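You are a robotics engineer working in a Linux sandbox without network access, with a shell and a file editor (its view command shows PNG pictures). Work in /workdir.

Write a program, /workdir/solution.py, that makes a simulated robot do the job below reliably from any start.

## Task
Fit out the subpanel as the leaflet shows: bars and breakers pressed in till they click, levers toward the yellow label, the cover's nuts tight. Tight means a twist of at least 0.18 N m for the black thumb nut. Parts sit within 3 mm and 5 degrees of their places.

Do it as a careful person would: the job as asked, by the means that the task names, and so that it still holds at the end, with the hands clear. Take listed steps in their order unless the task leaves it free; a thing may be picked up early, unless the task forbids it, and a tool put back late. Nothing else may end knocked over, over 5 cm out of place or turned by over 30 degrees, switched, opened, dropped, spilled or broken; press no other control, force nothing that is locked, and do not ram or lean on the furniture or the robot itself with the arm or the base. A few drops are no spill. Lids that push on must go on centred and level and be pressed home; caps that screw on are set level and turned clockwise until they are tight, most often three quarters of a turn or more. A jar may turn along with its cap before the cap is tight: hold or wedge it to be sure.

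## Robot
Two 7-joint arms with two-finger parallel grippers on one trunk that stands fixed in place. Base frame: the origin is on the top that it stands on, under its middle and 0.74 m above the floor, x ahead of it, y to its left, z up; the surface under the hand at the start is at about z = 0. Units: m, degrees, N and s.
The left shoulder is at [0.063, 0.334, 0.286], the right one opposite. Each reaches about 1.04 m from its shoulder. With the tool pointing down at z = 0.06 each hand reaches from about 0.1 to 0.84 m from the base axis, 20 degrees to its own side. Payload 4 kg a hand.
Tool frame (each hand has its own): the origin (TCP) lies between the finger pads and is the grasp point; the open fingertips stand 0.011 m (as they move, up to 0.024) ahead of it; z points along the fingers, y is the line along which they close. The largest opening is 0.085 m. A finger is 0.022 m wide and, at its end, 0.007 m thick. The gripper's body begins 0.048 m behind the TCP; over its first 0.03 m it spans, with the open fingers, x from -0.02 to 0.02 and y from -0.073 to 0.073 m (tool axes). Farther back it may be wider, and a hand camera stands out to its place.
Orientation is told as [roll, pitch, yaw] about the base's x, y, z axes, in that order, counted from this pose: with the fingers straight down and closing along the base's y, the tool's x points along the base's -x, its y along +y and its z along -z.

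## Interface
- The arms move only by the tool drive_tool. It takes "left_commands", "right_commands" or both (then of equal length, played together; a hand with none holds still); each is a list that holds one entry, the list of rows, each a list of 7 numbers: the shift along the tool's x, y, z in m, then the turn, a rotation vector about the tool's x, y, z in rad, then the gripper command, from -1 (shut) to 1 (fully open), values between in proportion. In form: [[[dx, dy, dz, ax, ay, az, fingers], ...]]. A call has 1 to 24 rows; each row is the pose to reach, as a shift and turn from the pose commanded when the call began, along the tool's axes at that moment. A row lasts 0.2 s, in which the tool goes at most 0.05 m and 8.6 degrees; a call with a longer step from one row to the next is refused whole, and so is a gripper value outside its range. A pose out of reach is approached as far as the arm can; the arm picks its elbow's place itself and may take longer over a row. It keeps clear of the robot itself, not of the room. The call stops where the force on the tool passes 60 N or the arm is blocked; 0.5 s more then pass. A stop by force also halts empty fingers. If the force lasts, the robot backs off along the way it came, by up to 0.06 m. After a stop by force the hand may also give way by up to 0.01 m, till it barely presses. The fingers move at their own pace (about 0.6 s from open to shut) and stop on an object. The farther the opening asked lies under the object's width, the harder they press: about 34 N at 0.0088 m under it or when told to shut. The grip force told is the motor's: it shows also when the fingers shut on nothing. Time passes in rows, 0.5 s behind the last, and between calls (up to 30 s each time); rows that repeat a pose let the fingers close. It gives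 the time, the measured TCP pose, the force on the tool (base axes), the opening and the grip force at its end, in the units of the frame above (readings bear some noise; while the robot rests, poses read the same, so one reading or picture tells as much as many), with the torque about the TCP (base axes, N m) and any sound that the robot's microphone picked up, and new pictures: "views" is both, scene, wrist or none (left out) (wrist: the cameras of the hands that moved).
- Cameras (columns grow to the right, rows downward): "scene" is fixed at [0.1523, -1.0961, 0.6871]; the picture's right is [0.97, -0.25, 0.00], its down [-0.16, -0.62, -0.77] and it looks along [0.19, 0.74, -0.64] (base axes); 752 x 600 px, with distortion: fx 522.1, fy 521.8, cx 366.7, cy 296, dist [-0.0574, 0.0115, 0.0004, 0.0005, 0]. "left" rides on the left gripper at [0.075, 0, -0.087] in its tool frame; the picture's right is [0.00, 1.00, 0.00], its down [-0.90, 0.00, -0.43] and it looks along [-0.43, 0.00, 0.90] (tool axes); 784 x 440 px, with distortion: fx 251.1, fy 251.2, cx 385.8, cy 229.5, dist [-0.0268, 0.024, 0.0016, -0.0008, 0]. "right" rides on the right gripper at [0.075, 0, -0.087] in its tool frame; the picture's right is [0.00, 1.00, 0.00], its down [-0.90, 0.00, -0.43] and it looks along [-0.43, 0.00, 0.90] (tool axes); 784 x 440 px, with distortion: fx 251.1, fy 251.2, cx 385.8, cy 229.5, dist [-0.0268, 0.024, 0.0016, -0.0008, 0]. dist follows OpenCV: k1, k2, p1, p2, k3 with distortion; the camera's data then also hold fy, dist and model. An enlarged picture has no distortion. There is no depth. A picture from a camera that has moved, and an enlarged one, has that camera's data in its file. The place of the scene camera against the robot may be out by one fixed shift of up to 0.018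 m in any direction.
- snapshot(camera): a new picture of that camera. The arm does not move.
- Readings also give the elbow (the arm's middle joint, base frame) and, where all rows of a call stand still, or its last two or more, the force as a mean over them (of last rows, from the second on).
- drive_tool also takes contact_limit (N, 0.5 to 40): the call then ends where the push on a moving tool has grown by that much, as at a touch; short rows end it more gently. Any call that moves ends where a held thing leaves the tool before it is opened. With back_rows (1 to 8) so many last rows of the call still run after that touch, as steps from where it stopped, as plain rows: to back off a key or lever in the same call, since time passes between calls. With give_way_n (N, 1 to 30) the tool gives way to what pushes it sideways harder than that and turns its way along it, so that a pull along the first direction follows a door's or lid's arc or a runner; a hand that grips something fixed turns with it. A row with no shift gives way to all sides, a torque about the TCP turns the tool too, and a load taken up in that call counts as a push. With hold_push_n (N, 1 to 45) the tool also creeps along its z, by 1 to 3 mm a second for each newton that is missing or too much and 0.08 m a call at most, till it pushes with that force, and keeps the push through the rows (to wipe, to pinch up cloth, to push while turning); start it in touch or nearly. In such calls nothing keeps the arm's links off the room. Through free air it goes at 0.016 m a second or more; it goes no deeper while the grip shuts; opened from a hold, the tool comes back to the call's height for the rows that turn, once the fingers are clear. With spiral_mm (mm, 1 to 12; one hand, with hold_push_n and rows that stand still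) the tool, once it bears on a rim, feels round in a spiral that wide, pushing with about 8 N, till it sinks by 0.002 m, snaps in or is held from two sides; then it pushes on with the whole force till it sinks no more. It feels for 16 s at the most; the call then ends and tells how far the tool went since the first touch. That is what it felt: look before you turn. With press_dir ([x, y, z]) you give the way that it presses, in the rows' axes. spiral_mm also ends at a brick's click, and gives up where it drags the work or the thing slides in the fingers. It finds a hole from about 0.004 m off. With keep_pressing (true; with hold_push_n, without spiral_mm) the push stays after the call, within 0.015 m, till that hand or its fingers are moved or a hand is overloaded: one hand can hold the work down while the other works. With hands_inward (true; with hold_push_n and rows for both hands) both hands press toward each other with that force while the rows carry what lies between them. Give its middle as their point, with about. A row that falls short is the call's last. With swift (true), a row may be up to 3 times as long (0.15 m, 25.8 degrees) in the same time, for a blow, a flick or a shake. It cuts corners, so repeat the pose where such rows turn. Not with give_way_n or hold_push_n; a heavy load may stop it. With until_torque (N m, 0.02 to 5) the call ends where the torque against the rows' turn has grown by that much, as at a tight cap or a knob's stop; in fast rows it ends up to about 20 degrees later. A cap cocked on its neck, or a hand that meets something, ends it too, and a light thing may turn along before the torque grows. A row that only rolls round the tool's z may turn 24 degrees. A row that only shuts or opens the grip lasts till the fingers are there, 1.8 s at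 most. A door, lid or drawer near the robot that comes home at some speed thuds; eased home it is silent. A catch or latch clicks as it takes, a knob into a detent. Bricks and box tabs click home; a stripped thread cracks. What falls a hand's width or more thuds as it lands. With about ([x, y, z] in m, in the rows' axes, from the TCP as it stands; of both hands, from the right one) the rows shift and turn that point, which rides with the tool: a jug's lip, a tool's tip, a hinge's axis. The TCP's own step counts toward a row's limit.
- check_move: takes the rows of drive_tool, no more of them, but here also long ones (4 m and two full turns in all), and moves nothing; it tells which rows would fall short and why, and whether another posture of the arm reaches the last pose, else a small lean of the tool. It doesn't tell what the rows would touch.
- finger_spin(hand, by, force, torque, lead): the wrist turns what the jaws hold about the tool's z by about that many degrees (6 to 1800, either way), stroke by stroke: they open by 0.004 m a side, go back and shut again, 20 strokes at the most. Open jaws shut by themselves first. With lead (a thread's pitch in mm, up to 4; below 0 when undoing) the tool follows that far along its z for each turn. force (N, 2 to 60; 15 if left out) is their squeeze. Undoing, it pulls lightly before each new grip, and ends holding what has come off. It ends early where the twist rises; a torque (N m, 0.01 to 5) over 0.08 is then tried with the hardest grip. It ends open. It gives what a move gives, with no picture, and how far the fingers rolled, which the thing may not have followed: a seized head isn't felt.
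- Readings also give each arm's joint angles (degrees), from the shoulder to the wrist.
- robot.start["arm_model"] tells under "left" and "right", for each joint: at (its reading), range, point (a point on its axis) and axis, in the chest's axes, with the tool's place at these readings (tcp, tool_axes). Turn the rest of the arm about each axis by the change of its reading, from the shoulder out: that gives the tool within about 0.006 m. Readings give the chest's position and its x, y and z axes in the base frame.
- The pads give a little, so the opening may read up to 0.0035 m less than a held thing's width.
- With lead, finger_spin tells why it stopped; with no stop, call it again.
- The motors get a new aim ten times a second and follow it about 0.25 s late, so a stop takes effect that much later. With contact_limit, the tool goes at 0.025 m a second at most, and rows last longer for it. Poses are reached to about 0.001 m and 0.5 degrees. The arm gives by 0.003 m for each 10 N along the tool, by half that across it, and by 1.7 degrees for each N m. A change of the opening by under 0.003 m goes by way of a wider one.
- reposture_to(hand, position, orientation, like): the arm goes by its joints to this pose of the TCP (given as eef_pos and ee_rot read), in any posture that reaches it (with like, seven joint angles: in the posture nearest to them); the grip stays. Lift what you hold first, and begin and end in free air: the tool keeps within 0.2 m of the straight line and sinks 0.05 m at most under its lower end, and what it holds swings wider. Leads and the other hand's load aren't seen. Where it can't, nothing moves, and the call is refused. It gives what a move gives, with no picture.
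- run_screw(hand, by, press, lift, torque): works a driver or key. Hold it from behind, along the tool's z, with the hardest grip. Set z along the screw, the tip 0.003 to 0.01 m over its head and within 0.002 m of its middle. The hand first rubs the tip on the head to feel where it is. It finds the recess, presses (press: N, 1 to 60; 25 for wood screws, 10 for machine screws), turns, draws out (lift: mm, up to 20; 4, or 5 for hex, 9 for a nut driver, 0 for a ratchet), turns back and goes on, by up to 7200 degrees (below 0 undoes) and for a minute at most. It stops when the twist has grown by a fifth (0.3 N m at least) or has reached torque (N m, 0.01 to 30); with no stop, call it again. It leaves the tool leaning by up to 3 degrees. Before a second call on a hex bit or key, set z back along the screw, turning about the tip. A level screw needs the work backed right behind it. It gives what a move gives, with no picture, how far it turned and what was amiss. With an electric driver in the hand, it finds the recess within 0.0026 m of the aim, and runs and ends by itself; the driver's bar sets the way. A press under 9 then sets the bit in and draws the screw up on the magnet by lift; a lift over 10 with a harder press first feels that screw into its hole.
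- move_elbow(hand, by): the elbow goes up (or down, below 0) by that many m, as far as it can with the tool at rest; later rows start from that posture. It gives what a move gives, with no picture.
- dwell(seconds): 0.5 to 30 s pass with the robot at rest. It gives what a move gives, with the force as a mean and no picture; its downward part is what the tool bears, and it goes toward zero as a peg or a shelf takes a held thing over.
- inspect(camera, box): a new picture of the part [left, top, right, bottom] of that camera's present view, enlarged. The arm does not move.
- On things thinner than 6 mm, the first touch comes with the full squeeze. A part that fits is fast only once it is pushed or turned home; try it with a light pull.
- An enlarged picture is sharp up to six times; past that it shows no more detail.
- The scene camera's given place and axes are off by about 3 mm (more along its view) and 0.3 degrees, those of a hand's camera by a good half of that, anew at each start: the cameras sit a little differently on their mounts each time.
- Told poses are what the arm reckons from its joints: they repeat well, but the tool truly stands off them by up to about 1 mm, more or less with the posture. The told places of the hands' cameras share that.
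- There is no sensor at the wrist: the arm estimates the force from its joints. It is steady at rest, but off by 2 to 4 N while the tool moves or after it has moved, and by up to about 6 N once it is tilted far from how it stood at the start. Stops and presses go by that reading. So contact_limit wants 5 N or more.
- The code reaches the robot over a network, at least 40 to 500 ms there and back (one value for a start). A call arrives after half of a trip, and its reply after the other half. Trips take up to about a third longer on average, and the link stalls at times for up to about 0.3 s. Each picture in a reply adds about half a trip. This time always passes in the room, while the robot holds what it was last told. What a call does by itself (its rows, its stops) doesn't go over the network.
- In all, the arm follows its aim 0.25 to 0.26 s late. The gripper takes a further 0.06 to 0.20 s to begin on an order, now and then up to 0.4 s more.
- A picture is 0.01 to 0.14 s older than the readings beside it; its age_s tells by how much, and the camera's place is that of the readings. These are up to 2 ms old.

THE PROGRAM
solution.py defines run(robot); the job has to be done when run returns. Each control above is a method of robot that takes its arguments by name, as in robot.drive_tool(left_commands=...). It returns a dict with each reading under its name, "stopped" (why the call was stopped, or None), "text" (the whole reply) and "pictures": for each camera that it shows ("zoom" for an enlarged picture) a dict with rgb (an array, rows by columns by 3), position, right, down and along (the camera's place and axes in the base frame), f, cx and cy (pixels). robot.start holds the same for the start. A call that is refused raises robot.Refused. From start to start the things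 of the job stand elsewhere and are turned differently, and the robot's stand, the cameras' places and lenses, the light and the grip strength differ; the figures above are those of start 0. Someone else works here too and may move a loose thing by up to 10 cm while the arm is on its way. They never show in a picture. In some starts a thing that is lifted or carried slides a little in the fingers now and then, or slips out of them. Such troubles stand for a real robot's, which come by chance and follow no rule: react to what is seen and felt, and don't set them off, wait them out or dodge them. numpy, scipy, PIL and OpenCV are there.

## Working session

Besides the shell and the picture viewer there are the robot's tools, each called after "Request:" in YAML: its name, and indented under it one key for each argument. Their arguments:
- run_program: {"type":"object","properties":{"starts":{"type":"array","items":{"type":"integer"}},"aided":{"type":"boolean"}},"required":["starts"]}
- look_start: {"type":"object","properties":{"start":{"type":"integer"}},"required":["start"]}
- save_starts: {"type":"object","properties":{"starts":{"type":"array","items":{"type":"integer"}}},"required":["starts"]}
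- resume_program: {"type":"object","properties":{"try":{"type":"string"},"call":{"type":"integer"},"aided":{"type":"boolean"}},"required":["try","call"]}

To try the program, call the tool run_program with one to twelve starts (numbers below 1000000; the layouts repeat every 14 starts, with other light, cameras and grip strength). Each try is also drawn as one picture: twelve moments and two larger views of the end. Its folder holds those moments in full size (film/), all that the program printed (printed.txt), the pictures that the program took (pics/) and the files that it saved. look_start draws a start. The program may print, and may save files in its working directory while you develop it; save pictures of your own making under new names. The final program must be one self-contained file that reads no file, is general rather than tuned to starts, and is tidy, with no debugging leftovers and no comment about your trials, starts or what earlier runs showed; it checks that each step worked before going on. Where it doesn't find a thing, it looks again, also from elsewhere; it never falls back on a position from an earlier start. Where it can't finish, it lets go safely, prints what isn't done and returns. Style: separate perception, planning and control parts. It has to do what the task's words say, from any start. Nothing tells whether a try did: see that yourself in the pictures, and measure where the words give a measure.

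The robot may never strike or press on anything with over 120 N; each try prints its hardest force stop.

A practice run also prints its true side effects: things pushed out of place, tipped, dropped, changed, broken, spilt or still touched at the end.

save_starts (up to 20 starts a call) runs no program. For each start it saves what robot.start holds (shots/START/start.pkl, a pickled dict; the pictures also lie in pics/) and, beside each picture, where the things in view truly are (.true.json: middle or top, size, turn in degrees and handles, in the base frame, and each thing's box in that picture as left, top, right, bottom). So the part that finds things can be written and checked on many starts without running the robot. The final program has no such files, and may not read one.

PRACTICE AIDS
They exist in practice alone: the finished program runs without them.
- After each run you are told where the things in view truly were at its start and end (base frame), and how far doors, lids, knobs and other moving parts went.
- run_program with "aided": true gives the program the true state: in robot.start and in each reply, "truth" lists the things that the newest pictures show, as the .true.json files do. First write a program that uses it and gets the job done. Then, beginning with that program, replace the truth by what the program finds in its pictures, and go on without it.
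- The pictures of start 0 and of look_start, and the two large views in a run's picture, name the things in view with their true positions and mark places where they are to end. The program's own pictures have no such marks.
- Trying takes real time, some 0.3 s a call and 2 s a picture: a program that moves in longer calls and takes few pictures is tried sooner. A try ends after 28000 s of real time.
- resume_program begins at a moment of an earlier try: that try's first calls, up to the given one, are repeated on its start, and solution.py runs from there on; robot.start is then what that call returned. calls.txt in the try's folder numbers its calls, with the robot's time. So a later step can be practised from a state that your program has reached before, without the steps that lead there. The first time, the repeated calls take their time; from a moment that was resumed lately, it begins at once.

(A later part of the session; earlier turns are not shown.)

Request:
run_program:
  starts: [56,58,60,62,63,68,59]

```text
start 56: the program ran to its end; ended at 985 s after 485 calls; force stops 0; side effects: none; picture: runs/024_start56/film.png
truly, at the start (base frame, m): subpanel housing middle [0.356, -0.306, 0.044], turned -72.0 degrees; cable grommet middle [0.24, 0.183, 0.019], turned 121.0 degrees; cable grommet middle [0.18, 0.05, 0.015], turned -41.0 degrees; subpanel cover middle [0.369, -0.667, 0.015], turned 4.0 degrees; green double breaker middle [0.24, 0.271, 0.033], turned -37.0 degrees; red breaker middle [0.405, 0.271, 0.033], turned -39.0 degrees; yellow breaker middle [0.381, 0.122, 0.037], turned 25.0 degrees; blue breaker middle [0.483, 0.18, 0.037], turned 93.0 degrees; red breaker middle [0.146, -0.014, 0.033], turned 68.0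 degrees; blue breaker middle [0.456, 0.034, 0.037], turned 32.0 degrees; yellow breaker middle [0.437, -0.057, 0.033], turned -94.0 degrees; white neutral bar middle [0.369, -0.667, 0.016], turned 4.0 degrees; green ground bar middle [0.322, 0.014, 0.016], turned 1.0 degrees; black thumb nut middle [0.158, 0.127, 0.011], turned 18.0 degrees; black thumb nut middle [0.317, 0.059, 0.015], turned 120.0 degrees; subpanel leaflet middle [0.668, -0.204, 0.133], turned -87.0 degrees
truly, at the end (base frame, m): subpanel housing middle [0.356, -0.306, 0.044], turned -72.0 degrees; cable grommet middle [0.404, -0.451, 0.056], turned 108.0 degrees; cable grommet middle [0.308, -0.161, 0.056], turned -72.0 degrees; subpanel cover middle [0.357, -0.306, 0.083], turned 109.0 degrees; green double breaker middle [0.332, -0.233, 0.063], turned -72.0 degrees; red breaker middle [0.368, -0.342, 0.063], turned -72.0 degrees; yellow breaker middle [0.384, -0.39, 0.063], turned -71.0 degrees; blue breaker middle [0.376, -0.366, 0.063], turned -72.0 degrees; red breaker middle [0.344, -0.27, 0.063], turned -72.0 degrees; blue breaker middle [0.36, -0.318, 0.063], turned -72.0 degrees; yellow breaker middle [0.352, -0.294, 0.063], turned -72.0 degrees; green ground bar middle [0.293, -0.326, 0.044], turned -71.0 degrees; black thumb nut middle [0.468, -0.41, 0.085], turned -25.0 degrees; black thumb nut middle [0.244, -0.202, 0.087], turned -110.0 degrees; brown cover tray middle [0.369, -0.667, 0.007], turned -86.0 degrees
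8] z 113.6 w 26.2 
 853 c447      drive_tool 16 stopped: stopped in row 7 (right hand): the force on the tool changed by as muc | heard: None | F [0.7, -2.7, 0.2] z 113.6 w 26.2 
 853 c447    press True at [0.5 -0.1 4.4 | -0.1 -0.3 0.0] 
 854 c448 strokes ('right', 0, -90, 180, 51) 
 856 c450    housing p83 [0.1 0.4 0.1 | -0.0 -0.0 0.0] 0.85 
 856 c450    in seat p83 [-0.0 0.0 4.3 | 0.0 -0.0 -0.0] 
 866 c455    stroke False 9 [467.1 -411.4 115.1 | -179.9 -0.2 -162.5] F[-5.3 -3.1  0. ] T[0.46 0.18 0.15] w25.8 g23 
 874 c457    stroke False 9 [467.5 -411.3 113.7 | -180.0 0.2 -162.8] F[-1.9 -5.8 -2.6] T[0.5  0.35 0.11] w25.8 g23 
 882 c459    stroke False 9 [468.1 -410.9 112.9 | -179.9 0.2 -162.7] F[-0.9 -4.6 -0.9] T[0.03 0.35 0.16] w25.8 g23 
 890 c461    stroke False 9 [468.3 -410.6 111.3 | -179.9 0.5 -162.7] F[-0.4 -6.5  0.5] T[0.19 0.06 0.23] w25.8 g22 
 898 c463    stroke False 9 [468.8 -410.6 112.4 | -179.9 0.6 -162.4] F[-1.7 -2.1 -2.2] T[0.11 0.15 0.05] w25.8 g22 
 905 c465    stroke False 9 [468.1 -410.4 112.2 | -179.7 0.3 -162.6] F[-2.3 -4.4 -3. ] T[0.   0.15 0.25] w25.5 g22 
 913 c467    stroke False 9 [468.4 -410.3 110.5 | -179.9 0.4 -163.0] F[-2.  -6.1 -2.1] T[0.34 0.35 0.24] w25.5 g22 
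 923 c469    stroke False 9 [468.8 -410.3 110.8 | -179.7 0.8 -162.2] F[ 2.1  2.7 -3. ] T[0.19 0.01 0.22] w25.8 g22 
 934 c471    stroke False 24 [468.8 -410.7 109.2 | 179.9 0.1 -154.4] F[-0.9  0.6 -1.2] T[0.5  0.19 0.17] w25.5 g37 
 946 c473    stroke False 24 [469.0 -410.4 109.0 | -179.7 0.3 -154.5] F[ 0.2 -0.3 -0.7] T[0.22 0.16 0.29] w26.2 g32 
 955 c475    stroke False 24 [469.0 -410.2 109.0 | -180.0 0.5 -154.7] F[ 2.8  0.2 -2. ] T[0.33 0.32 0.03] w27.0 g32 
 965 c477    stroke False 24 [468.5 -410.5 110.2 | -179.9 -0.0 -154.7] F[-2.  -2.5  0. ] T[0.18 0.25 0.16] w27.0 g34 
 971 c479      drive_tool  stopped: stopped in row 5 (right hand): the torque grew by the amount asked; th | heard: None | F [2.2, -2.0, -2.2] z 110.4 w 26.2 
 971 c479    stroke True 24 [469.0 -410.4 110.4 | 180.0 -0.2 -0.3] F[ 2.2 -2.  -2.2] T[0.21 0.36 0.06] w26.2 g32 
 976 c481      drive_tool  stopped: stopped in row 10 (right hand): the torque grew by the amount asked; t | heard: None | F [0.9, -0.4, -0.8] z 110.4 w 27.0 
 976 c481    stroke True 24 [469.3 -410.9 110.4 | -179.9 -0.2 -35.0] F[ 0.9 -0.4 -0.8] T[-0.06  0.1   0.05] w27.0 g30 
 980 c484    housing p84 [-0.8 0.1 -0.0 | -0.0 0.0 0.2] 0.84 
 980 c484    in seat p84 [-0.0 -0.0 -2.0 | -0.0 -0.0 -0.0] 
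The subpanel is fitted out.

start 58: the program ran to its end; ended at 1427 s after 659 calls; force stops 0; side effects: none; picture: runs/024_start58/film.png
truly, at the start (base frame, m): subpanel housing middle [0.347, 0.179, 0.044], turned -170.0 degrees; cable grommet middle [0.16, 0.658, 0.015], turned -124.0 degrees; cable grommet middle [0.341, 0.514, 0.019], turned 43.0 degrees; subpanel cover middle [0.387, -0.262, 0.015], turned 6.0 degrees; green double breaker middle [0.152, 0.417, 0.033], turned 169.0 degrees; red breaker middle [0.342, 0.424, 0.037], turned -177.0 degrees; yellow breaker middle [0.475, 0.464, 0.037], turned -90.0 degrees; blue breaker middle [0.176, 0.541, 0.033], turned 47.0 degrees; red breaker middle [0.246, 0.683, 0.033], turned -5.0 degrees; blue breaker middle [0.475, 0.412, 0.037], turned -90.0 degrees; yellow breaker middle [0.456, 0.56, 0.037], turned -121.0 degrees; white neutral bar middle [0.443, -0.014, 0.012], turned 159.0 degrees; green ground bar middle [0.297, 0.49, 0.016], turned -90.0 degrees; black thumb nut middle [0.39, 0.413, 0.015], turned 160.0 degrees; black thumb nut middle [0.395, 0.334, 0.013], turned -16.0 degrees; brown cover tray middle [0.387, -0.262, 0.007], turned -84.0 degrees
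truly, at the end (base frame, m): subpanel housing middle [0.347, 0.179, 0.044], turned -170.0 degrees; cable grommet middle [0.197, 0.152, 0.056], turned 10.0 degrees; cable grommet middle [0.498, 0.207, 0.056], turned 10.0 degrees; subpanel cover middle [0.348, 0.18, 0.083], turned 10.0 degrees; green double breaker middle [0.422, 0.193, 0.063], turned -169.0 degrees; red breaker middle [0.385, 0.186, 0.063], turned -170.0 degrees; yellow breaker middle [0.36, 0.182, 0.063], turned -170.0 degrees; blue breaker middle [0.285, 0.168, 0.063], turned -169.0 degrees; red breaker middle [0.31, 0.173, 0.063], turned -170.0 degrees; blue breaker middle [0.335, 0.177, 0.063], turned -169.0 degrees; yellow breaker middle [0.26, 0.163, 0.063], turned -170.0 degrees; green ground bar middle [0.335, 0.244, 0.044], turned -170.0 degrees; black thumb nut middle [0.466, 0.276, 0.085], turned 105.0 degrees; black thumb nut middle [0.517, 0.02, 0.012], turned -6.0 degrees; cream breaker tray middle [0.376, 0.49, 0.007], turned -90.0 degrees

1046 c502 find p87  
1052 c505 find p88  
1058 c508 find p89  
1067 c511 find p90  
1077 c514 find p91  
1089 c517 find p92  
1095 c521 find p93  
1103 c525 find p94  
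1110 c529 find p95  
1123 c533 find p96  
1131 c537 find p97  
1142 c542 find p98  
1157 c549 find p99  
1165 c552 find p100  
1165 c552 == thumb nut ('left', '[398.7 343.0 15.0 | -0.0 90.0 -106.0]', 'relay [522.1 26.6 5.4 | 0.0 51.0 -120.0]', 'hold 18 cost 66') (16.1s)
1197 c557    resting p101 [398.3 346.7 15.2 | -0.0 90.0 -105.6] d [-0.2 -1.4 -3.4 | -0.4 -0.0 0.0] 0.91 
1204 c560    resting p102 [398.0 345.9 12.6 | 179.8 90.0 74.2] d [2.6 -0.1 0.8 | 0.1 0.0 0.0] 0.87 
1215 c566    picked w 26.9 (26.0) off [-0.5 0.0 0.3 | 0.0 0.0 0.0] 
1219 c569    held p103 [-0.0 -0.4 -0.1 | 0.1 -0.6 -0.2] 0.52 
1230 c573      drive_tool 6 stopped: stopped in row 10 (left hand): the force on the tool changed by as muc | heard: None | F [2.2, -0.4, 2.3] z 29.3 w 26.9 
1238 c578 find p104  
1244 c581 find p105  
1251 c584 find p106  
1257 c587 find p107  
1266 c590 find p108  
1276 c593 find p109  
1288 c596 find p110  
1293 c599 find p111  
1301 c603 find p112  
1308 c607 find p113  
1320 c611 find p114  
1329 c615 find p115  
1340 c620 find p116  
1355 c627 find p117  
1362 c630 find p118  
1362 c630 == thumb nut ('right', '[522.1 26.6 5.4 | 0.0 51.0 -120.0]', 'relay [518.0 19.5 0.0 | 0.0 0.0 -120.0]', 'hold 3 cost 43') (4.2s)
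1372 c633    resting p119 [522.3 26.6 5.2 | -0.0 51.0 -119.2] d [0.1 0.2 -0.2 | -0.6 0.0 0.5] 0.94 
1379 c636    resting p120 [522.5 26.5 4.5 | -1.2 51.0 -122.3] d [0.5 0.2 -0.5 | 1.2 0.0 -1.0] 0.97 
1390 c642    picked w 27.3 (26.0) off [-0.3 0.0 -0.2 | 0.0 0.0 0.0] 
thumb nut: reposture_to was refused: it found no way there; nothing moved
thumb nut: reposture_to was refused: it found no way there; nothing moved
thumb nut: reposture_to was refused: it found no way there; nothing moved
thumb nut: reposture_to was refused: it found no way there; nothing moved
thumb nut: reposture_to was refused: it found no way there; nothing moved
thumb nut: reposture_to was refused: it found no way there; nothing moved
thumb nut: reposture_to was refused: it found no way there; nothing moved
thumb nut: reposture_to was refused: it found no way there; nothing moved
Stopped, as the thumb nut could not be fitted. Not done: thumb nut, thumb nut.
1414 c655      drive_tool 6 stopped: stopped in row 5 (right hand): the force on the tool changed by as muc | heard: None | F [-2.5, 1.4, 2.2] z 29.7 w 27.3

start 60: the program ran to its end; ended at 2432 s after 1419 calls; force stops 0; side effects: none; picture: runs/024_start60/film.png
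truly, at the start (base frame, m): subpanel housing middle [0.297, -0.243, 0.044], turned 178.0 degrees; cable grommet middle [0.088, 0.218, 0.015], turned 24.0 degrees; cable grommet middle [0.219, 0.214, 0.019], turned -42.0 degrees; subpanel cover middle [0.294, -0.594, 0.015], turned 9.0 degrees; green double breaker middle [0.265, 0.335, 0.033], turned -176.0 degrees; red breaker middle [0.348, 0.315, 0.033], turned 72.0 degrees; yellow breaker middle [0.113, -0.047, 0.033], turned 32.0 degrees; blue breaker middle [0.451, 0.082, 0.037], turned 35.0 degrees; red breaker middle [0.3, 0.133, 0.037], turned 29.0 degrees; blue breaker middle [0.116, 0.108, 0.033], turned 172.0 degrees; yellow breaker middle [0.425, 0.217, 0.037], turned -59.0 degrees; white neutral bar middle [0.269, -0.397, 0.012], turned -170.0 degrees; green ground bar middle [0.307, 0.045, 0.016], turned 180.0 degrees; black thumb nut middle [0.178, 0.124, 0.015], turned -86.0 degrees; black thumb nut middle [0.487, -0.021, 0.011], turned -38.0 degrees; subpanel leaflet middle [0.639, -0.199, 0.133], turned -92.0 degrees
truly, at the end (base frame, m): subpanel housing middle [0.297, -0.243, 0.044], turned 178.0 degrees; subpanel cover middle [0.298, -0.242, 0.083], turned 178.0 degrees; green double breaker middle [0.373, -0.245, 0.063], turned 178.0 degrees; red breaker middle [0.259, -0.242, 0.063], turned 178.0 degrees; yellow breaker middle [0.208, -0.24, 0.063], turned 178.0 degrees; blue breaker middle [0.234, -0.241, 0.063], turned 179.0 degrees; red breaker middle [0.335, -0.244, 0.063], turned 178.0 degrees; blue breaker middle [0.284, -0.242, 0.063], turned 178.0 degrees; yellow breaker middle [0.31, -0.243, 0.063], turned 178.0 degrees; green ground bar middle [0.299, -0.177, 0.044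], turned 178.0 degrees; black thumb nut middle [0.391, -0.076, 0.011], turned -126.0 degrees; black thumb nut middle [0.433, -0.173, 0.085], turned -102.0 degrees; brown cover tray middle [0.294, -0.594, 0.007], turned -81.0 degrees
, 1.4] z 131.8 w 26.9 
2365 c1376      drive_tool 16 stopped: stopped in row 9 (left hand): the force on the tool changed by as much | heard: None | F [-2.7, 2.3, 1.5] z 131.5 w 26.9 
2365 c1376    press False at [0.7 -0.7 19.9 | -0.3 -0.2 0.4] 
2371 c1381      drive_tool 8 stopped: stopped in row 6 (left hand): the force on the tool changed by as much | heard: None | F [-2.1, 2.3, 2.7] z 131.5 w 26.9 
2373 c1382      drive_tool 16 stopped: stopped in row 9 (left hand): the force on the tool changed by as much | heard: None | F [-2.3, 1.4, 2.8] z 131.5 w 26.9 
2373 c1382    press False at [1.1 -0.8 19.9 | -0.0 -0.2 -0.2] 
2379 c1387      drive_tool 8 stopped: stopped in row 5 (left hand): the force on the tool changed by as much | heard: None | F [-1.7, 0.9, 1.9] z 131.8 w 26.9 
2381 c1388      drive_tool 16 stopped: stopped in row 9 (left hand): the force on the tool changed by as much | heard: None | F [-2.8, 1.1, 0.9] z 131.6 w 26.9 
2381 c1388    press False at [2.5 1.6 20.0 | 0.3 -0.1 0.0] 
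2387 c1393      drive_tool 8 stopped: stopped in row 5 (left hand): the force on the tool changed by as much | heard: None | F [-2.0, 0.0, 1.8] z 131.8 w 26.9 
2389 c1394      drive_tool 16 stopped: stopped in row 9 (left hand): the force on the tool changed by as much | heard: None | F [-2.5, 2.0, 0.7] z 131.5 w 26.9 
2389 c1394    press False at [-3.6 0.4 19.9 | -0.0 0.2 -0.3] 
2395 c1399      drive_tool 8 stopped: stopped in row 5 (left hand): the force on the tool changed by as much | heard: None | F [-1.6, 1.0, 0.7] z 131.7 w 26.9 
2397 c1400      drive_tool 16 stopped: stopped in row 9 (left hand): the force on the tool changed by as much | heard: None | F [-2.3, 1.9, 0.2] z 131.7 w 26.9 
2397 c1400    press False at [0.2 0.4 20.1 | -0.1 -0.2 -0.1] 
2403 c1405      drive_tool 8 stopped: stopped in row 6 (left hand): the force on the tool changed by as much | heard: None | F [-2.1, 1.3, 0.5] z 131.7 w 26.9 
2405 c1406      drive_tool 16 stopped: stopped in row 9 (left hand): the force on the tool changed by as much | heard: None | F [-2.3, 1.1, 0.6] z 131.7 w 26.9 
2405 c1406    press False at [1.7 -1.5 20.1 | -0.0 -0.3 0.1] 
thumb nut: it does not go into its seat
Stopped, as the thumb nut could not be fitted. Not done: thumb nut, thumb nut.
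2411 c1411    held p172 [-0.7 0.5 2.4 | -0.1 -2.8 -0.0] 0.73 
2421 c1415      drive_tool 6 stopped: stopped in row 10 (left hand): the force on the tool changed by as muc | heard: None | F [-2.4, 0.8, 1.0] z 35.8 w 26.9

start 62: the program ran to its end; ended at 1813 s after 925 calls; force stops 0; side effects: none; picture: runs/024_start62/film.png
truly, at the start (base frame, m): subpanel housing middle [0.43, 0.174, 0.044], turned -85.0 degrees; cable grommet middle [0.482, 0.674, 0.015], turned -144.0 degrees; cable grommet middle [0.258, 0.075, 0.015], turned -116.0 degrees; subpanel cover middle [0.338, -0.271, 0.015], turned 11.0 degrees; green double breaker middle [0.38, 0.428, 0.037], turned -90.0 degrees; red breaker middle [0.475, 0.568, 0.037], turned -90.0 degrees; yellow breaker middle [0.475, 0.464, 0.037], turned -90.0 degrees; blue breaker middle [0.237, 0.687, 0.033], turned -160.0 degrees; red breaker middle [0.304, 0.455, 0.037], turned 179.0 degrees; blue breaker middle [0.475, 0.412, 0.037], turned -90.0 degrees; yellow breaker middle [0.419, 0.678, 0.033], turned 180.0 degrees; white neutral bar middle [0.455, -0.056, 0.012], turned 156.0 degrees; green ground bar middle [0.165, 0.371, 0.012], turned 80.0 degrees; black thumb nut middle [0.203, 0.215, 0.011], turned -22.0 degrees; black thumb nut middle [0.23, 0.333, 0.011], turned -176.0 degrees; cream breaker tray middle [0.375, 0.49, 0.007], turned -90.0 degrees
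truly, at the end (base frame, m): subpanel housing middle [0.43, 0.174, 0.044], turned -85.0 degrees; cable grommet middle [0.445, 0.021, 0.056], turned 95.0 degrees; cable grommet middle [0.416, 0.326, 0.056], turned -84.0 degrees; subpanel cover middle [0.431, 0.174, 0.083], turned 95.0 degrees; green double breaker middle [0.423, 0.25, 0.063], turned -85.0 degrees; red breaker middle [0.427, 0.212, 0.063], turned -85.0 degrees; yellow breaker middle [0.429, 0.187, 0.063], turned -85.0 degrees; blue breaker middle [0.436, 0.111, 0.063], turned -85.0 degrees; red breaker middle [0.434, 0.136, 0.063], turned -85.0 degrees; blue breaker middle [0.431, 0.162, 0.063], turned -85.0 degrees; yellow breaker middle [0.438, 0.086, 0.063], turned -85.0 degrees; white neutral bar middle [0.496, 0.18, 0.044], turned 95.0 degrees; green ground bar middle [0.364, 0.168, 0.044], turned 95.0 degrees; black thumb nut middle [0.343, 0.299, 0.113], turned -48.0 degrees; black thumb nut middle [0.344, 0.301, 0.092], turned 173.0 degrees; cream breaker tray middle [0.375, 0.49, 0.007], turned -90.0 degrees
None | F [1.9, -0.7, 1.4] z 131.6 w 25.5 
1745 c883    press False at [0.5 -0.6 21.0 | 0.3 -0.4 0.0] 
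1752 c888      drive_tool 8 stopped: stopped in row 6 (right hand): the force on the tool changed by as muc | heard: None | F [1.9, -1.2, 0.2] z 131.5 w 25.5 
1755 c889      drive_tool 16 stopped: stopped in row 10 (right hand): the force on the tool changed by as mu | heard: None | F [1.7, -1.2, 0.4] z 131.5 w 25.5 
1755 c889    press False at [0.7 -0.1 20.8 | 0.3 -0.1 -0.3] 
1762 c894      drive_tool 8 stopped: stopped in row 7 (right hand): the force on the tool changed by as muc | heard: None | F [1.6, -2.2, 0.1] z 131.4 w 25.5 
1764 c895      drive_tool 16 stopped: stopped in row 9 (right hand): the force on the tool changed by as muc | heard: None | F [1.5, -3.0, 1.0] z 131.5 w 25.5 
1764 c895    press False at [0.2 1.0 20.8 | 0.7 -0.1 0.1] 
1771 c900      drive_tool 8 stopped: stopped in row 6 (right hand): the force on the tool changed by as muc | heard: None | F [2.7, -3.0, 1.1] z 131.3 w 25.5 
1774 c901      drive_tool 16 stopped: stopped in row 10 (right hand): the force on the tool changed by as mu | heard: None | F [2.2, -4.0, 0.9] z 131.4 w 25.5 
1774 c901    press False at [-0.8 -0.0 20.7 | 0.6 -0.1 -0.3] 
1781 c906      drive_tool 8 stopped: stopped in row 6 (right hand): the force on the tool changed by as muc | heard: None | F [2.7, -2.2, 0.4] z 131.4 w 25.5 
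1783 c907      drive_tool 16 stopped: stopped in row 9 (right hand): the force on the tool changed by as muc | heard: None | F [2.5, -2.1, 1.5] z 131.4 w 25.5 
1783 c907    press False at [-0.7 -0.2 20.7 | 0.6 0.1 0.0] 
1791 c912      drive_tool 8 stopped: stopped in row 6 (right hand): the force on the tool changed by as muc | heard: None | F [1.6, -1.2, 1.3] z 131.5 w 25.5 
1793 c913      drive_tool 16 stopped: stopped in row 9 (right hand): the force on the tool changed by as muc | heard: None | F [1.3, -2.2, 2.1] z 131.6 w 25.5 
1793 c913    press False at [-0.1 -1.1 20.9 | 0.8 -0.0 0.1] 
thumb nut: it does not go into its seat
thumb nut: reposture_to was refused: it found no way there; nothing moved
thumb nut: reposture_to was refused: it found no way there; nothing moved
thumb nut: reposture_to was refused: it found no way there; nothing moved
Stopped, as the thumb nut could not be fitted. Not done: thumb nut, thumb nut.
1801 c920      drive_tool 6 stopped: stopped in row 7 (right hand): the force on the tool changed by as muc | heard: None | F [0.8, -0.6, 2.0] z 131.5 w 25.5

start 63: the program ran to its end; ended at 1763 s after 1049 calls; force stops 0; side effects: none; picture: runs/024_start63/film.png
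truly, at the start (base frame, m): subpanel housing middle [0.328, 0.125, 0.044], turned -169.0 degrees; cable grommet middle [0.175, 0.592, 0.015], turned 19.0 degrees; cable grommet middle [0.157, 0.337, 0.015], turned 112.0 degrees; subpanel cover middle [0.323, -0.266, 0.015], turned -7.0 degrees; green double breaker middle [0.142, 0.519, 0.033], turned 76.0 degrees; red breaker middle [0.277, 0.66, 0.033], turned 94.0 degrees; yellow breaker middle [0.288, 0.565, 0.037], turned 117.0 degrees; blue breaker middle [0.406, 0.536, 0.037], turned 5.0 degrees; red breaker middle [0.439, 0.707, 0.033], turned -147.0 degrees; blue breaker middle [0.475, 0.412, 0.037], turned -90.0 degrees; yellow breaker middle [0.466, 0.533, 0.037], turned 162.0 degrees; white neutral bar middle [0.445, -0.092, 0.012], turned -178.0 degrees; green ground bar middle [0.335, 0.461, 0.016], turned -8.0 degrees; black thumb nut middle [0.24, 0.448, 0.016], turned -134.0 degrees; black thumb nut middle [0.137, 0.441, 0.011], turned -26.0 degrees; subpanel leaflet middle [0.659, 0.124, 0.133], turned -82.0 degrees
truly, at the end (base frame, m): subpanel housing middle [0.328, 0.125, 0.044], turned -169.0 degrees; cable grommet middle [0.479, 0.154, 0.056], turned 11.0 degrees; cable grommet middle [0.178, 0.097, 0.056], turned 11.0 degrees; subpanel cover middle [0.328, 0.124, 0.083], turned 11.0 degrees; green double breaker middle [0.403, 0.139, 0.063], turned -169.0 degrees; red breaker middle [0.291, 0.118, 0.063], turned -169.0 degrees; yellow breaker middle [0.241, 0.108, 0.063], turned -169.0 degrees; blue breaker middle [0.266, 0.113, 0.063], turned -169.0 degrees; red breaker middle [0.365, 0.132, 0.063], turned -169.0 degrees; blue breaker middle [0.316, 0.123, 0.063], turned -169.0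 degrees; yellow breaker middle [0.34, 0.127, 0.063], turned -169.0 degrees; white neutral bar middle [0.34, 0.06, 0.044], turned -170.0 degrees; green ground bar middle [0.316, 0.19, 0.044], turned 11.0 degrees; black thumb nut middle [0.338, 0.299, 0.011], turned 140.0 degrees; black thumb nut middle [0.446, 0.223, 0.091], turned -48.0 degrees; cream breaker tray middle [0.375, 0.49, 0.007], turned -90.0 degrees
-0.5 -0.1 -0.1] 
1699 c1005      drive_tool 8 stopped: stopped in row 6 (left hand): the force on the tool changed by as much | heard: None | F [-0.1, -0.4, 0.8] z 125.6 w 25.5 
1701 c1006      drive_tool 16 stopped: stopped in row 7 (left hand): the force on the tool changed by as much | heard: None | F [-0.5, -1.3, 1.5] z 125.6 w 25.5 
1701 c1006    press False at [-0.3 0.2 15.1 | 0.2 0.2 0.3] 
1706 c1011      drive_tool 8 stopped: stopped in row 6 (left hand): the force on the tool changed by as much | heard: None | F [-0.1, -1.3, 1.4] z 125.6 w 25.5 
1708 c1012      drive_tool 16 stopped: stopped in row 7 (left hand): the force on the tool changed by as much | heard: None | F [-0.9, -0.9, 1.5] z 125.5 w 25.5 
1708 c1012    press False at [0.4 0.0 15.0 | 0.1 0.2 -0.2] 
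1714 c1017      drive_tool 8 stopped: stopped in row 6 (left hand): the force on the tool changed by as much | heard: None | F [0.0, -0.3, 1.4] z 125.3 w 25.5 
1716 c1018      drive_tool 16 stopped: stopped in row 7 (left hand): the force on the tool changed by as much | heard: None | F [-0.4, -0.3, 2.0] z 125.3 w 25.5 
1716 c1018    press False at [2.1 -0.2 14.7 | -0.1 -0.3 -0.2] 
1721 c1023      drive_tool 8 stopped: stopped in row 6 (left hand): the force on the tool changed by as much | heard: None | F [-1.0, -0.4, 1.0] z 125.4 w 25.5 
1723 c1024      drive_tool 16 stopped: stopped in row 7 (left hand): the force on the tool changed by as much | heard: None | F [-1.2, -0.4, 1.7] z 125.4 w 25.5 
1723 c1024    press False at [-1.6 0.9 14.8 | -0.1 -0.3 -0.2] 
1729 c1029      drive_tool 8 stopped: stopped in row 6 (left hand): the force on the tool changed by as much | heard: None | F [-0.8, -1.0, 0.0] z 125.6 w 25.5 
1731 c1030      drive_tool 16 stopped: stopped in row 7 (left hand): the force on the tool changed by as much | heard: None | F [-0.5, -0.6, 0.0] z 125.5 w 25.5 
1731 c1030    press False at [-0.1 1.9 15.0 | 0.2 0.1 0.3] 
1736 c1035      drive_tool 8 stopped: stopped in row 6 (left hand): the force on the tool changed by as much | heard: None | F [0.1, -0.9, 0.5] z 125.6 w 25.5 
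1738 c1036      drive_tool 16 stopped: stopped in row 7 (left hand): the force on the tool changed by as much | heard: None | F [-0.2, -1.4, 1.0] z 125.6 w 25.5 
1738 c1036    press False at [0.4 -0.9 15.1 | 0.1 0.1 0.3] 
thumb nut: it does not go into its seat
Stopped, as the thumb nut could not be fitted. Not done: thumb nut, thumb nut.
1743 c1041    held p154 [-2.1 -0.0 0.2 | 0.0 -11.2 0.0] 0.35

start 68: the program ran to its end; ended at 1214 s after 583 calls; force stops 0; side effects: none; picture: runs/024_start68/film.png
truly, at the start (base frame, m): subpanel housing middle [0.376, 0.178, 0.044], turned -92.0 degrees; cable grommet middle [0.206, 0.316, 0.015], turned -96.0 degrees; cable grommet middle [0.201, 0.198, 0.015], turned -122.0 degrees; subpanel cover middle [0.356, -0.253, 0.015], turned 3.0 degrees; green double breaker middle [0.38, 0.428, 0.037], turned -90.0 degrees; red breaker middle [0.475, 0.568, 0.037], turned -90.0 degrees; yellow breaker middle [0.532, 0.294, 0.033], turned 175.0 degrees; blue breaker middle [0.28, 0.438, 0.037], turned 158.0 degrees; red breaker middle [0.363, 0.663, 0.033], turned -119.0 degrees; blue breaker middle [0.482, 0.449, 0.037], turned 22.0 degrees; yellow breaker middle [0.519, 0.672, 0.033], turned 19.0 degrees; white neutral bar middle [0.466, -0.062, 0.012], turned 152.0 degrees; green ground bar middle [0.144, 0.452, 0.012], turned 144.0 degrees; black thumb nut middle [0.305, 0.542, 0.015], turned 51.0 degrees; black thumb nut middle [0.039, 0.455, 0.011], turned -27.0 degrees; cream breaker tray middle [0.375, 0.49, 0.007], turned -90.0 degrees
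truly, at the end (base frame, m): subpanel housing middle [0.376, 0.177, 0.044], turned -92.0 degrees; cable grommet middle [0.371, 0.025, 0.056], turned -92.0 degrees; subpanel cover middle [0.376, 0.178, 0.083], turned 88.0 degrees; green double breaker middle [0.379, 0.254, 0.063], turned -93.0 degrees; red breaker middle [0.377, 0.215, 0.063], turned -92.0 degrees; yellow breaker middle [0.373, 0.089, 0.063], turned -92.0 degrees; blue breaker middle [0.374, 0.114, 0.063], turned -92.0 degrees; red breaker middle [0.374, 0.139, 0.063], turned -92.0 degrees; blue breaker middle [0.375, 0.165, 0.063], turned -92.0 degrees; yellow breaker middle [0.376, 0.19, 0.063], turned -92.0 degrees; white neutral bar middle [0.442, 0.175, 0.044], turned 88.0 degrees; black thumb nut middle [0.307, 0.314, 0.085], turned -15.0 degrees; black thumb nut middle [0.445, 0.041, 0.085], turned -92.0 degrees; cream breaker tray middle [0.375, 0.49, 0.007], turned -90.0 degrees
056 c540    stroke False 9 [446.7 41.4 113.2 | -179.8 0.3 -167.1] F[3.2 0.3 0. ] T[ 0.22 -0.04  0.05] w26.4 g25 
1064 c542    stroke False 9 [445.6 41.1 112.3 | -179.9 0.4 -167.2] F[ 1.4 -2.5  0.2] T[0.24 0.1  0.01] w26.0 g25 
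1071 c544    stroke False 9 [446.0 41.0 112.2 | 180.0 0.1 -166.3] F[ 7.8 -1.5 -2.5] T[0.21 0.38 0.07] w26.0 g23 
1079 c546    stroke False 9 [446.9 41.3 111.8 | -179.8 0.1 -167.2] F[ 3.7  1.  -1.8] T[0.07 0.22 0.08] w26.0 g23 
1087 c548    stroke False 9 [445.5 41.1 111.3 | -179.9 0.3 -166.7] F[ 3.7  1.1 -1. ] T[0.1  0.14 0.01] w25.6 g21 
1095 c550    stroke False 9 [446.5 41.3 110.1 | -179.6 0.7 -166.9] F[ 1.3 -2.1  0.2] T[ 0.21 -0.18  0.16] w25.6 g21 
1103 c552    stroke False 9 [445.3 41.1 109.6 | -179.9 0.3 -167.1] F[ 3.3 -0.5 -3.7] T[0.12 0.31 0.07] w25.6 g21 
1111 c554    stroke False 9 [446.3 41.2 110.0 | -179.7 0.6 -166.6] F[2.1 2.5 1. ] T[0.21 0.14 0.04] w25.6 g21 
1121 c556    stroke False 24 [445.6 40.8 109.6 | -179.7 -0.1 -159.0] F[ 1.3 -2.3  0.9] T[0.13 0.14 0.14] w25.6 g26 
1130 c558    stroke False 24 [446.0 40.8 108.9 | -179.9 -0.1 -159.3] F[ 2.2 -2.8 -0.3] T[0.16 0.23 0.15] w26.4 g23 
1140 c560    stroke False 24 [446.1 41.0 108.8 | -179.8 -0.1 -159.0] F[ 3.  -1.7 -2. ] T[0.32 0.12 0.07] w26.8 g25 
1150 c562    stroke False 24 [445.9 40.8 109.8 | 180.0 0.2 -159.0] F[ 3.3 -1.1 -1.7] T[0.5  0.2  0.12] w26.8 g24 
1161 c564    stroke False 24 [443.9 40.2 110.0 | -179.7 -0.3 -159.0] F[-0.4 -1.2 -0.1] T[0.31 0.32 0.13] w26.0 g22 
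1171 c566    stroke False 24 [445.0 40.5 109.9 | -179.5 -0.3 -159.4] F[ 1.9 -2.9 -0.6] T[0.2  0.18 0.1 ] w26.0 g22 
thumb nut: it does not tighten on its stud
1177 c568 strokes ('left', 0, -45, 180, 56) 
1185 c571    housing p93 [0.2 -0.1 0.0 | 0.0 0.0 0.1] 0.78 
1185 c571    in seat p93 [-0.0 0.0 -1.4 | -0.0 0.0 -0.0] 
1193 c576      drive_tool  stopped: stopped in row 4 (left hand): the torque grew by the amount asked; the | heard: None | F [0.9, -1.2, 0.1] z 110.1 w 26.8 
1193 c576    stroke True 24 [445.3 40.7 110.1 | 179.7 0.1 41.0] F[ 0.9 -1.2  0.1] T[ 0.05  0.2  -0.13] w26.8 g23 
1201 c578      drive_tool  stopped: stopped in row 20 (left hand): the torque grew by the amount asked; th | heard: None | F [1.6, 0.7, 0.6] z 110.8 w 25.6 
1201 c578    stroke True 24 [445.4 40.6 110.8 | -179.7 -0.3 -93.4] F[1.6 0.7 0.6] T[-0.03 -0.12  0.08] w25.6 g22 
1206 c581    housing p94 [0.2 0.0 -0.1 | 0.0 0.0 -0.1] 0.74 
1206 c581    in seat p94 [-0.0 0.0 -1.5 | -0.0 0.0 -0.0] 
The subpanel is fitted out.

start 59: the program ran to its end; ended at 1395 s after 671 calls; force stops 0; side effects: none; picture: runs/024_start59/film.png
truly, at the start (base frame, m): subpanel housing middle [0.346, 0.22, 0.044], turned -91.0 degrees; cable grommet middle [0.043, 0.603, 0.015], turned -112.0 degrees; cable grommet middle [0.126, 0.213, 0.015], turned 173.0 degrees; subpanel cover middle [0.287, -0.211, 0.015], turned 2.0 degrees; green double breaker middle [0.33, 0.478, 0.037], turned -90.0 degrees; red breaker middle [0.239, 0.47, 0.037], turned 37.0 degrees; yellow breaker middle [0.425, 0.514, 0.037], turned -90.0 degrees; blue breaker middle [0.096, 0.521, 0.033], turned 69.0 degrees; red breaker middle [0.399, 0.749, 0.033], turned 8.0 degrees; blue breaker middle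 [0.333, 0.555, 0.037], turned 176.0 degrees; yellow breaker middle [0.328, 0.735, 0.033], turned 75.0 degrees; white neutral bar middle [0.189, -0.015, 0.012], turned 160.0 degrees; green ground bar middle [0.206, 0.703, 0.012], turned 143.0 degrees; black thumb nut middle [0.189, 0.609, 0.015], turned 88.0 degrees; black thumb nut middle [0.153, 0.413, 0.011], turned 159.0 degrees; subpanel leaflet middle [0.59, 0.168, 0.133], turned -89.0 degrees
truly, at the end (base frame, m): subpanel housing middle [0.346, 0.221, 0.044], turned -91.0 degrees; cable grommet middle [0.348, 0.374, 0.056], turned 90.0 degrees; cable grommet middle [0.344, 0.067, 0.056], turned -91.0 degrees; subpanel cover middle [0.346, 0.221, 0.083], turned 89.0 degrees; green double breaker middle [0.346, 0.297, 0.063], turned -91.0 degrees; red breaker middle [0.345, 0.183, 0.063], turned -91.0 degrees; yellow breaker middle [0.346, 0.233, 0.063], turned -91.0 degrees; blue breaker middle [0.345, 0.157, 0.063], turned -91.0 degrees; red breaker middle [0.346, 0.259, 0.063], turned -91.0 degrees; blue breaker middle [0.345, 0.208, 0.063], turned -91.0 degrees; yellow breaker middle [0.344, 0.132, 0.063], turned -91.0 degrees; green ground bar middle [0.28, 0.221, 0.044], turned 89.0 degrees; black thumb nut middle [0.273, 0.356, 0.085], turned 17.0 degrees; black thumb nut middle [0.418, 0.086, 0.087], turned -85.0 degrees; cream breaker tray middle [0.325, 0.54, 0.007], turned -90.0 degrees
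1 (left hand): the force on the tool changed by as muc | heard: None | F [-1.3, -2.1, 3.5] z 117.5 w 26.9 
1290 c636      drive_tool 16 stopped: stopped in row 7 (left hand): the force on the tool changed by as much | heard: None | F [-1.1, -2.3, 3.1] z 117.5 w 26.9 
1290 c636    press True at [0.0 0.8 6.3 | 0.2 -0.0 -0.4] 
1291 c637 strokes ('left', 0, -90, 180, 52) 
1294 c639    housing p109 [0.1 0.3 0.3 | 0.0 -0.0 0.2] 0.80 
1294 c639    in seat p109 [-0.0 -0.0 5.6 | -0.0 -0.0 -0.0] 
1305 c644    stroke False 9 [417.8 85.9 115.7 | -179.9 0.1 179.3] F[-1.3  1.2 -1.3] T[-0.11 -0.32  0.11] w26.0 g20 
1313 c646    stroke False 9 [417.6 85.9 115.4 | 179.7 -0.1 178.7] F[-7.  -0.7  0.9] T[ 0.19 -0.13 -0.02] w25.6 g18 
1322 c648    stroke False 9 [418.3 86.1 114.8 | -179.9 0.0 178.9] F[-0.9 -2.4  0.8] T[ 0.26 -0.22 -0.08] w25.6 g19 
1329 c650    stroke False 9 [418.6 85.9 114.1 | 179.8 0.4 179.2] F[ 0.  -2.6  0.8] T[ 0.03 -0.39  0.16] w25.6 g18 
1338 c652    stroke False 9 [418.2 86.0 113.1 | -179.9 0.1 179.0] F[-2.8 -4.5  1.2] T[-0.01 -0.07 -0.07] w25.6 g18 
1344 c654      drive_tool  stopped: stopped in row 5 (left hand): the torque grew by the amount asked; the | heard: None | F [0.2, -0.6, 0.6] z 113.3 w 25.6 
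1344 c654    stroke True 9 [417.8 86.6 113.3 | -179.8 0.1 -35.6] F[ 0.2 -0.6  0.6] T[0.08 0.04 0.16] w25.6 g18 
1352 c656    stroke False 24 [419.2 85.9 113.1 | 179.9 0.3 -173.3] F[-0.2  0.8  2.1] T[ 0.01 -0.26  0.12] w25.6 g19 
1359 c658    stroke False 9 [417.9 86.1 112.1 | 180.0 -0.3 178.8] F[-3.7 -2.9  0.1] T[0.15 0.   0.07] w26.5 g23 
1366 c660    stroke False 9 [418.7 86.0 111.6 | 179.8 0.4 179.0] F[ 1.3 -4.   1. ] T[ 0.12 -0.34  0.07] w26.5 g21 
1373 c662    stroke False 9 [418.6 86.0 111.1 | 179.8 0.4 178.8] F[-0.3 -4.8  1.9] T[ 0.2  -0.21  0.1 ] w26.0 g18 
1379 c664      drive_tool  stopped: stopped in row 4 (left hand): the torque grew by the amount asked; the | heard: None | F [-0.5, -1.4, 1.9] z 111.6 w 26.0 
1379 c664    stroke True 9 [418.0 86.2 111.6 | -179.8 0.2 -10.4] F[-0.5 -1.4  1.9] T[ 0.05 -0.09 -0.1 ] w26.0 g18 
1382 c666      drive_tool  stopped: stopped in row 3 (left hand): the torque grew by the amount asked; the | heard: None | F [-0.7, -2.7, 2.0] z 110.3 w 26.5 
1382 c666    stroke True 24 [417.3 86.2 110.3 | 179.8 -0.3 -5.2] F[-0.7 -2.7  2. ] T[ 0.41 -0.17  0.03] w26.5 g20 
1386 c669    housing p110 [-0.3 0.3 -0.2 | 0.0 -0.0 -0.1] 0.73 
1386 c669    in seat p110 [-0.0 -0.0 1.1 | -0.0 -0.0 0.0] 
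The subpanel is fitted out.
```

```bash
cd /workdir; for d in runs/024_*; do echo "### $d"; grep -vE "^ *[0-9]+ c[0-9]+ |^        " $d/printed.txt | uniq -c | cut -c1-150; done
```

```text
### runs/024_start56
      1 green breaker: it is not where it was
      1 The subpanel is fitted out.
### runs/024_start58
      2 thumb nut: it does not tighten on its stud
      1 thumb nut: it has not stayed in its seat
      8 thumb nut: reposture_to was refused: it found no way there; nothing moved
      1 Stopped, as the thumb nut could not be fitted. Not done: thumb nut, thumb nut.
### runs/024_start59
      2 thumb nut: the housing is not where it was
      1 thumb nut: it does not tighten on its stud
      1 The subpanel is fitted out.
### runs/024_start60
      1 thumb nut: the housing is not where it was
      1 thumb nut: it does not tighten on its stud
      1 thumb nut: it has not stayed in its seat
      1 thumb nut: the housing is not where it was
      2 thumb nut: it does not go into its seat
      1 thumb nut: the housing is not where it was
      5 thumb nut: it does not go into its seat
      1 Stopped, as the thumb nut could not be fitted. Not done: thumb nut, thumb nut.
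### runs/024_start62
      1 thumb nut: it has not stayed in its seat
      1 thumb nut: it does not go into its seat
      1 thumb nut: it lies otherwise than it seemed
      1 thumb nut: it is not where it was
      1 thumb nut: it lies otherwise than it seemed
      3 thumb nut: it does not go into its seat
      3 thumb nut: reposture_to was refused: it found no way there; nothing moved
      1 Stopped, as the thumb nut could not be fitted. Not done: thumb nut, thumb nut.
### runs/024_start63
      1 thumb nut: it lies otherwise than it seemed
      1 thumb nut: it has not stayed in its seat
      2 thumb nut: it is not where it was
      1 thumb nut: the housing is not where it was
      3 thumb nut: it does not go into its seat
      1 thumb nut: it does not sit in the fingers as it should
      1 thumb nut: it does not go into its seat
      1 Stopped, as the thumb nut could not be fitted. Not done: thumb nut, thumb nut.
### runs/024_start68
      1 thumb nut: it does not tighten on its stud
      1 The subpanel is fitted out.
```

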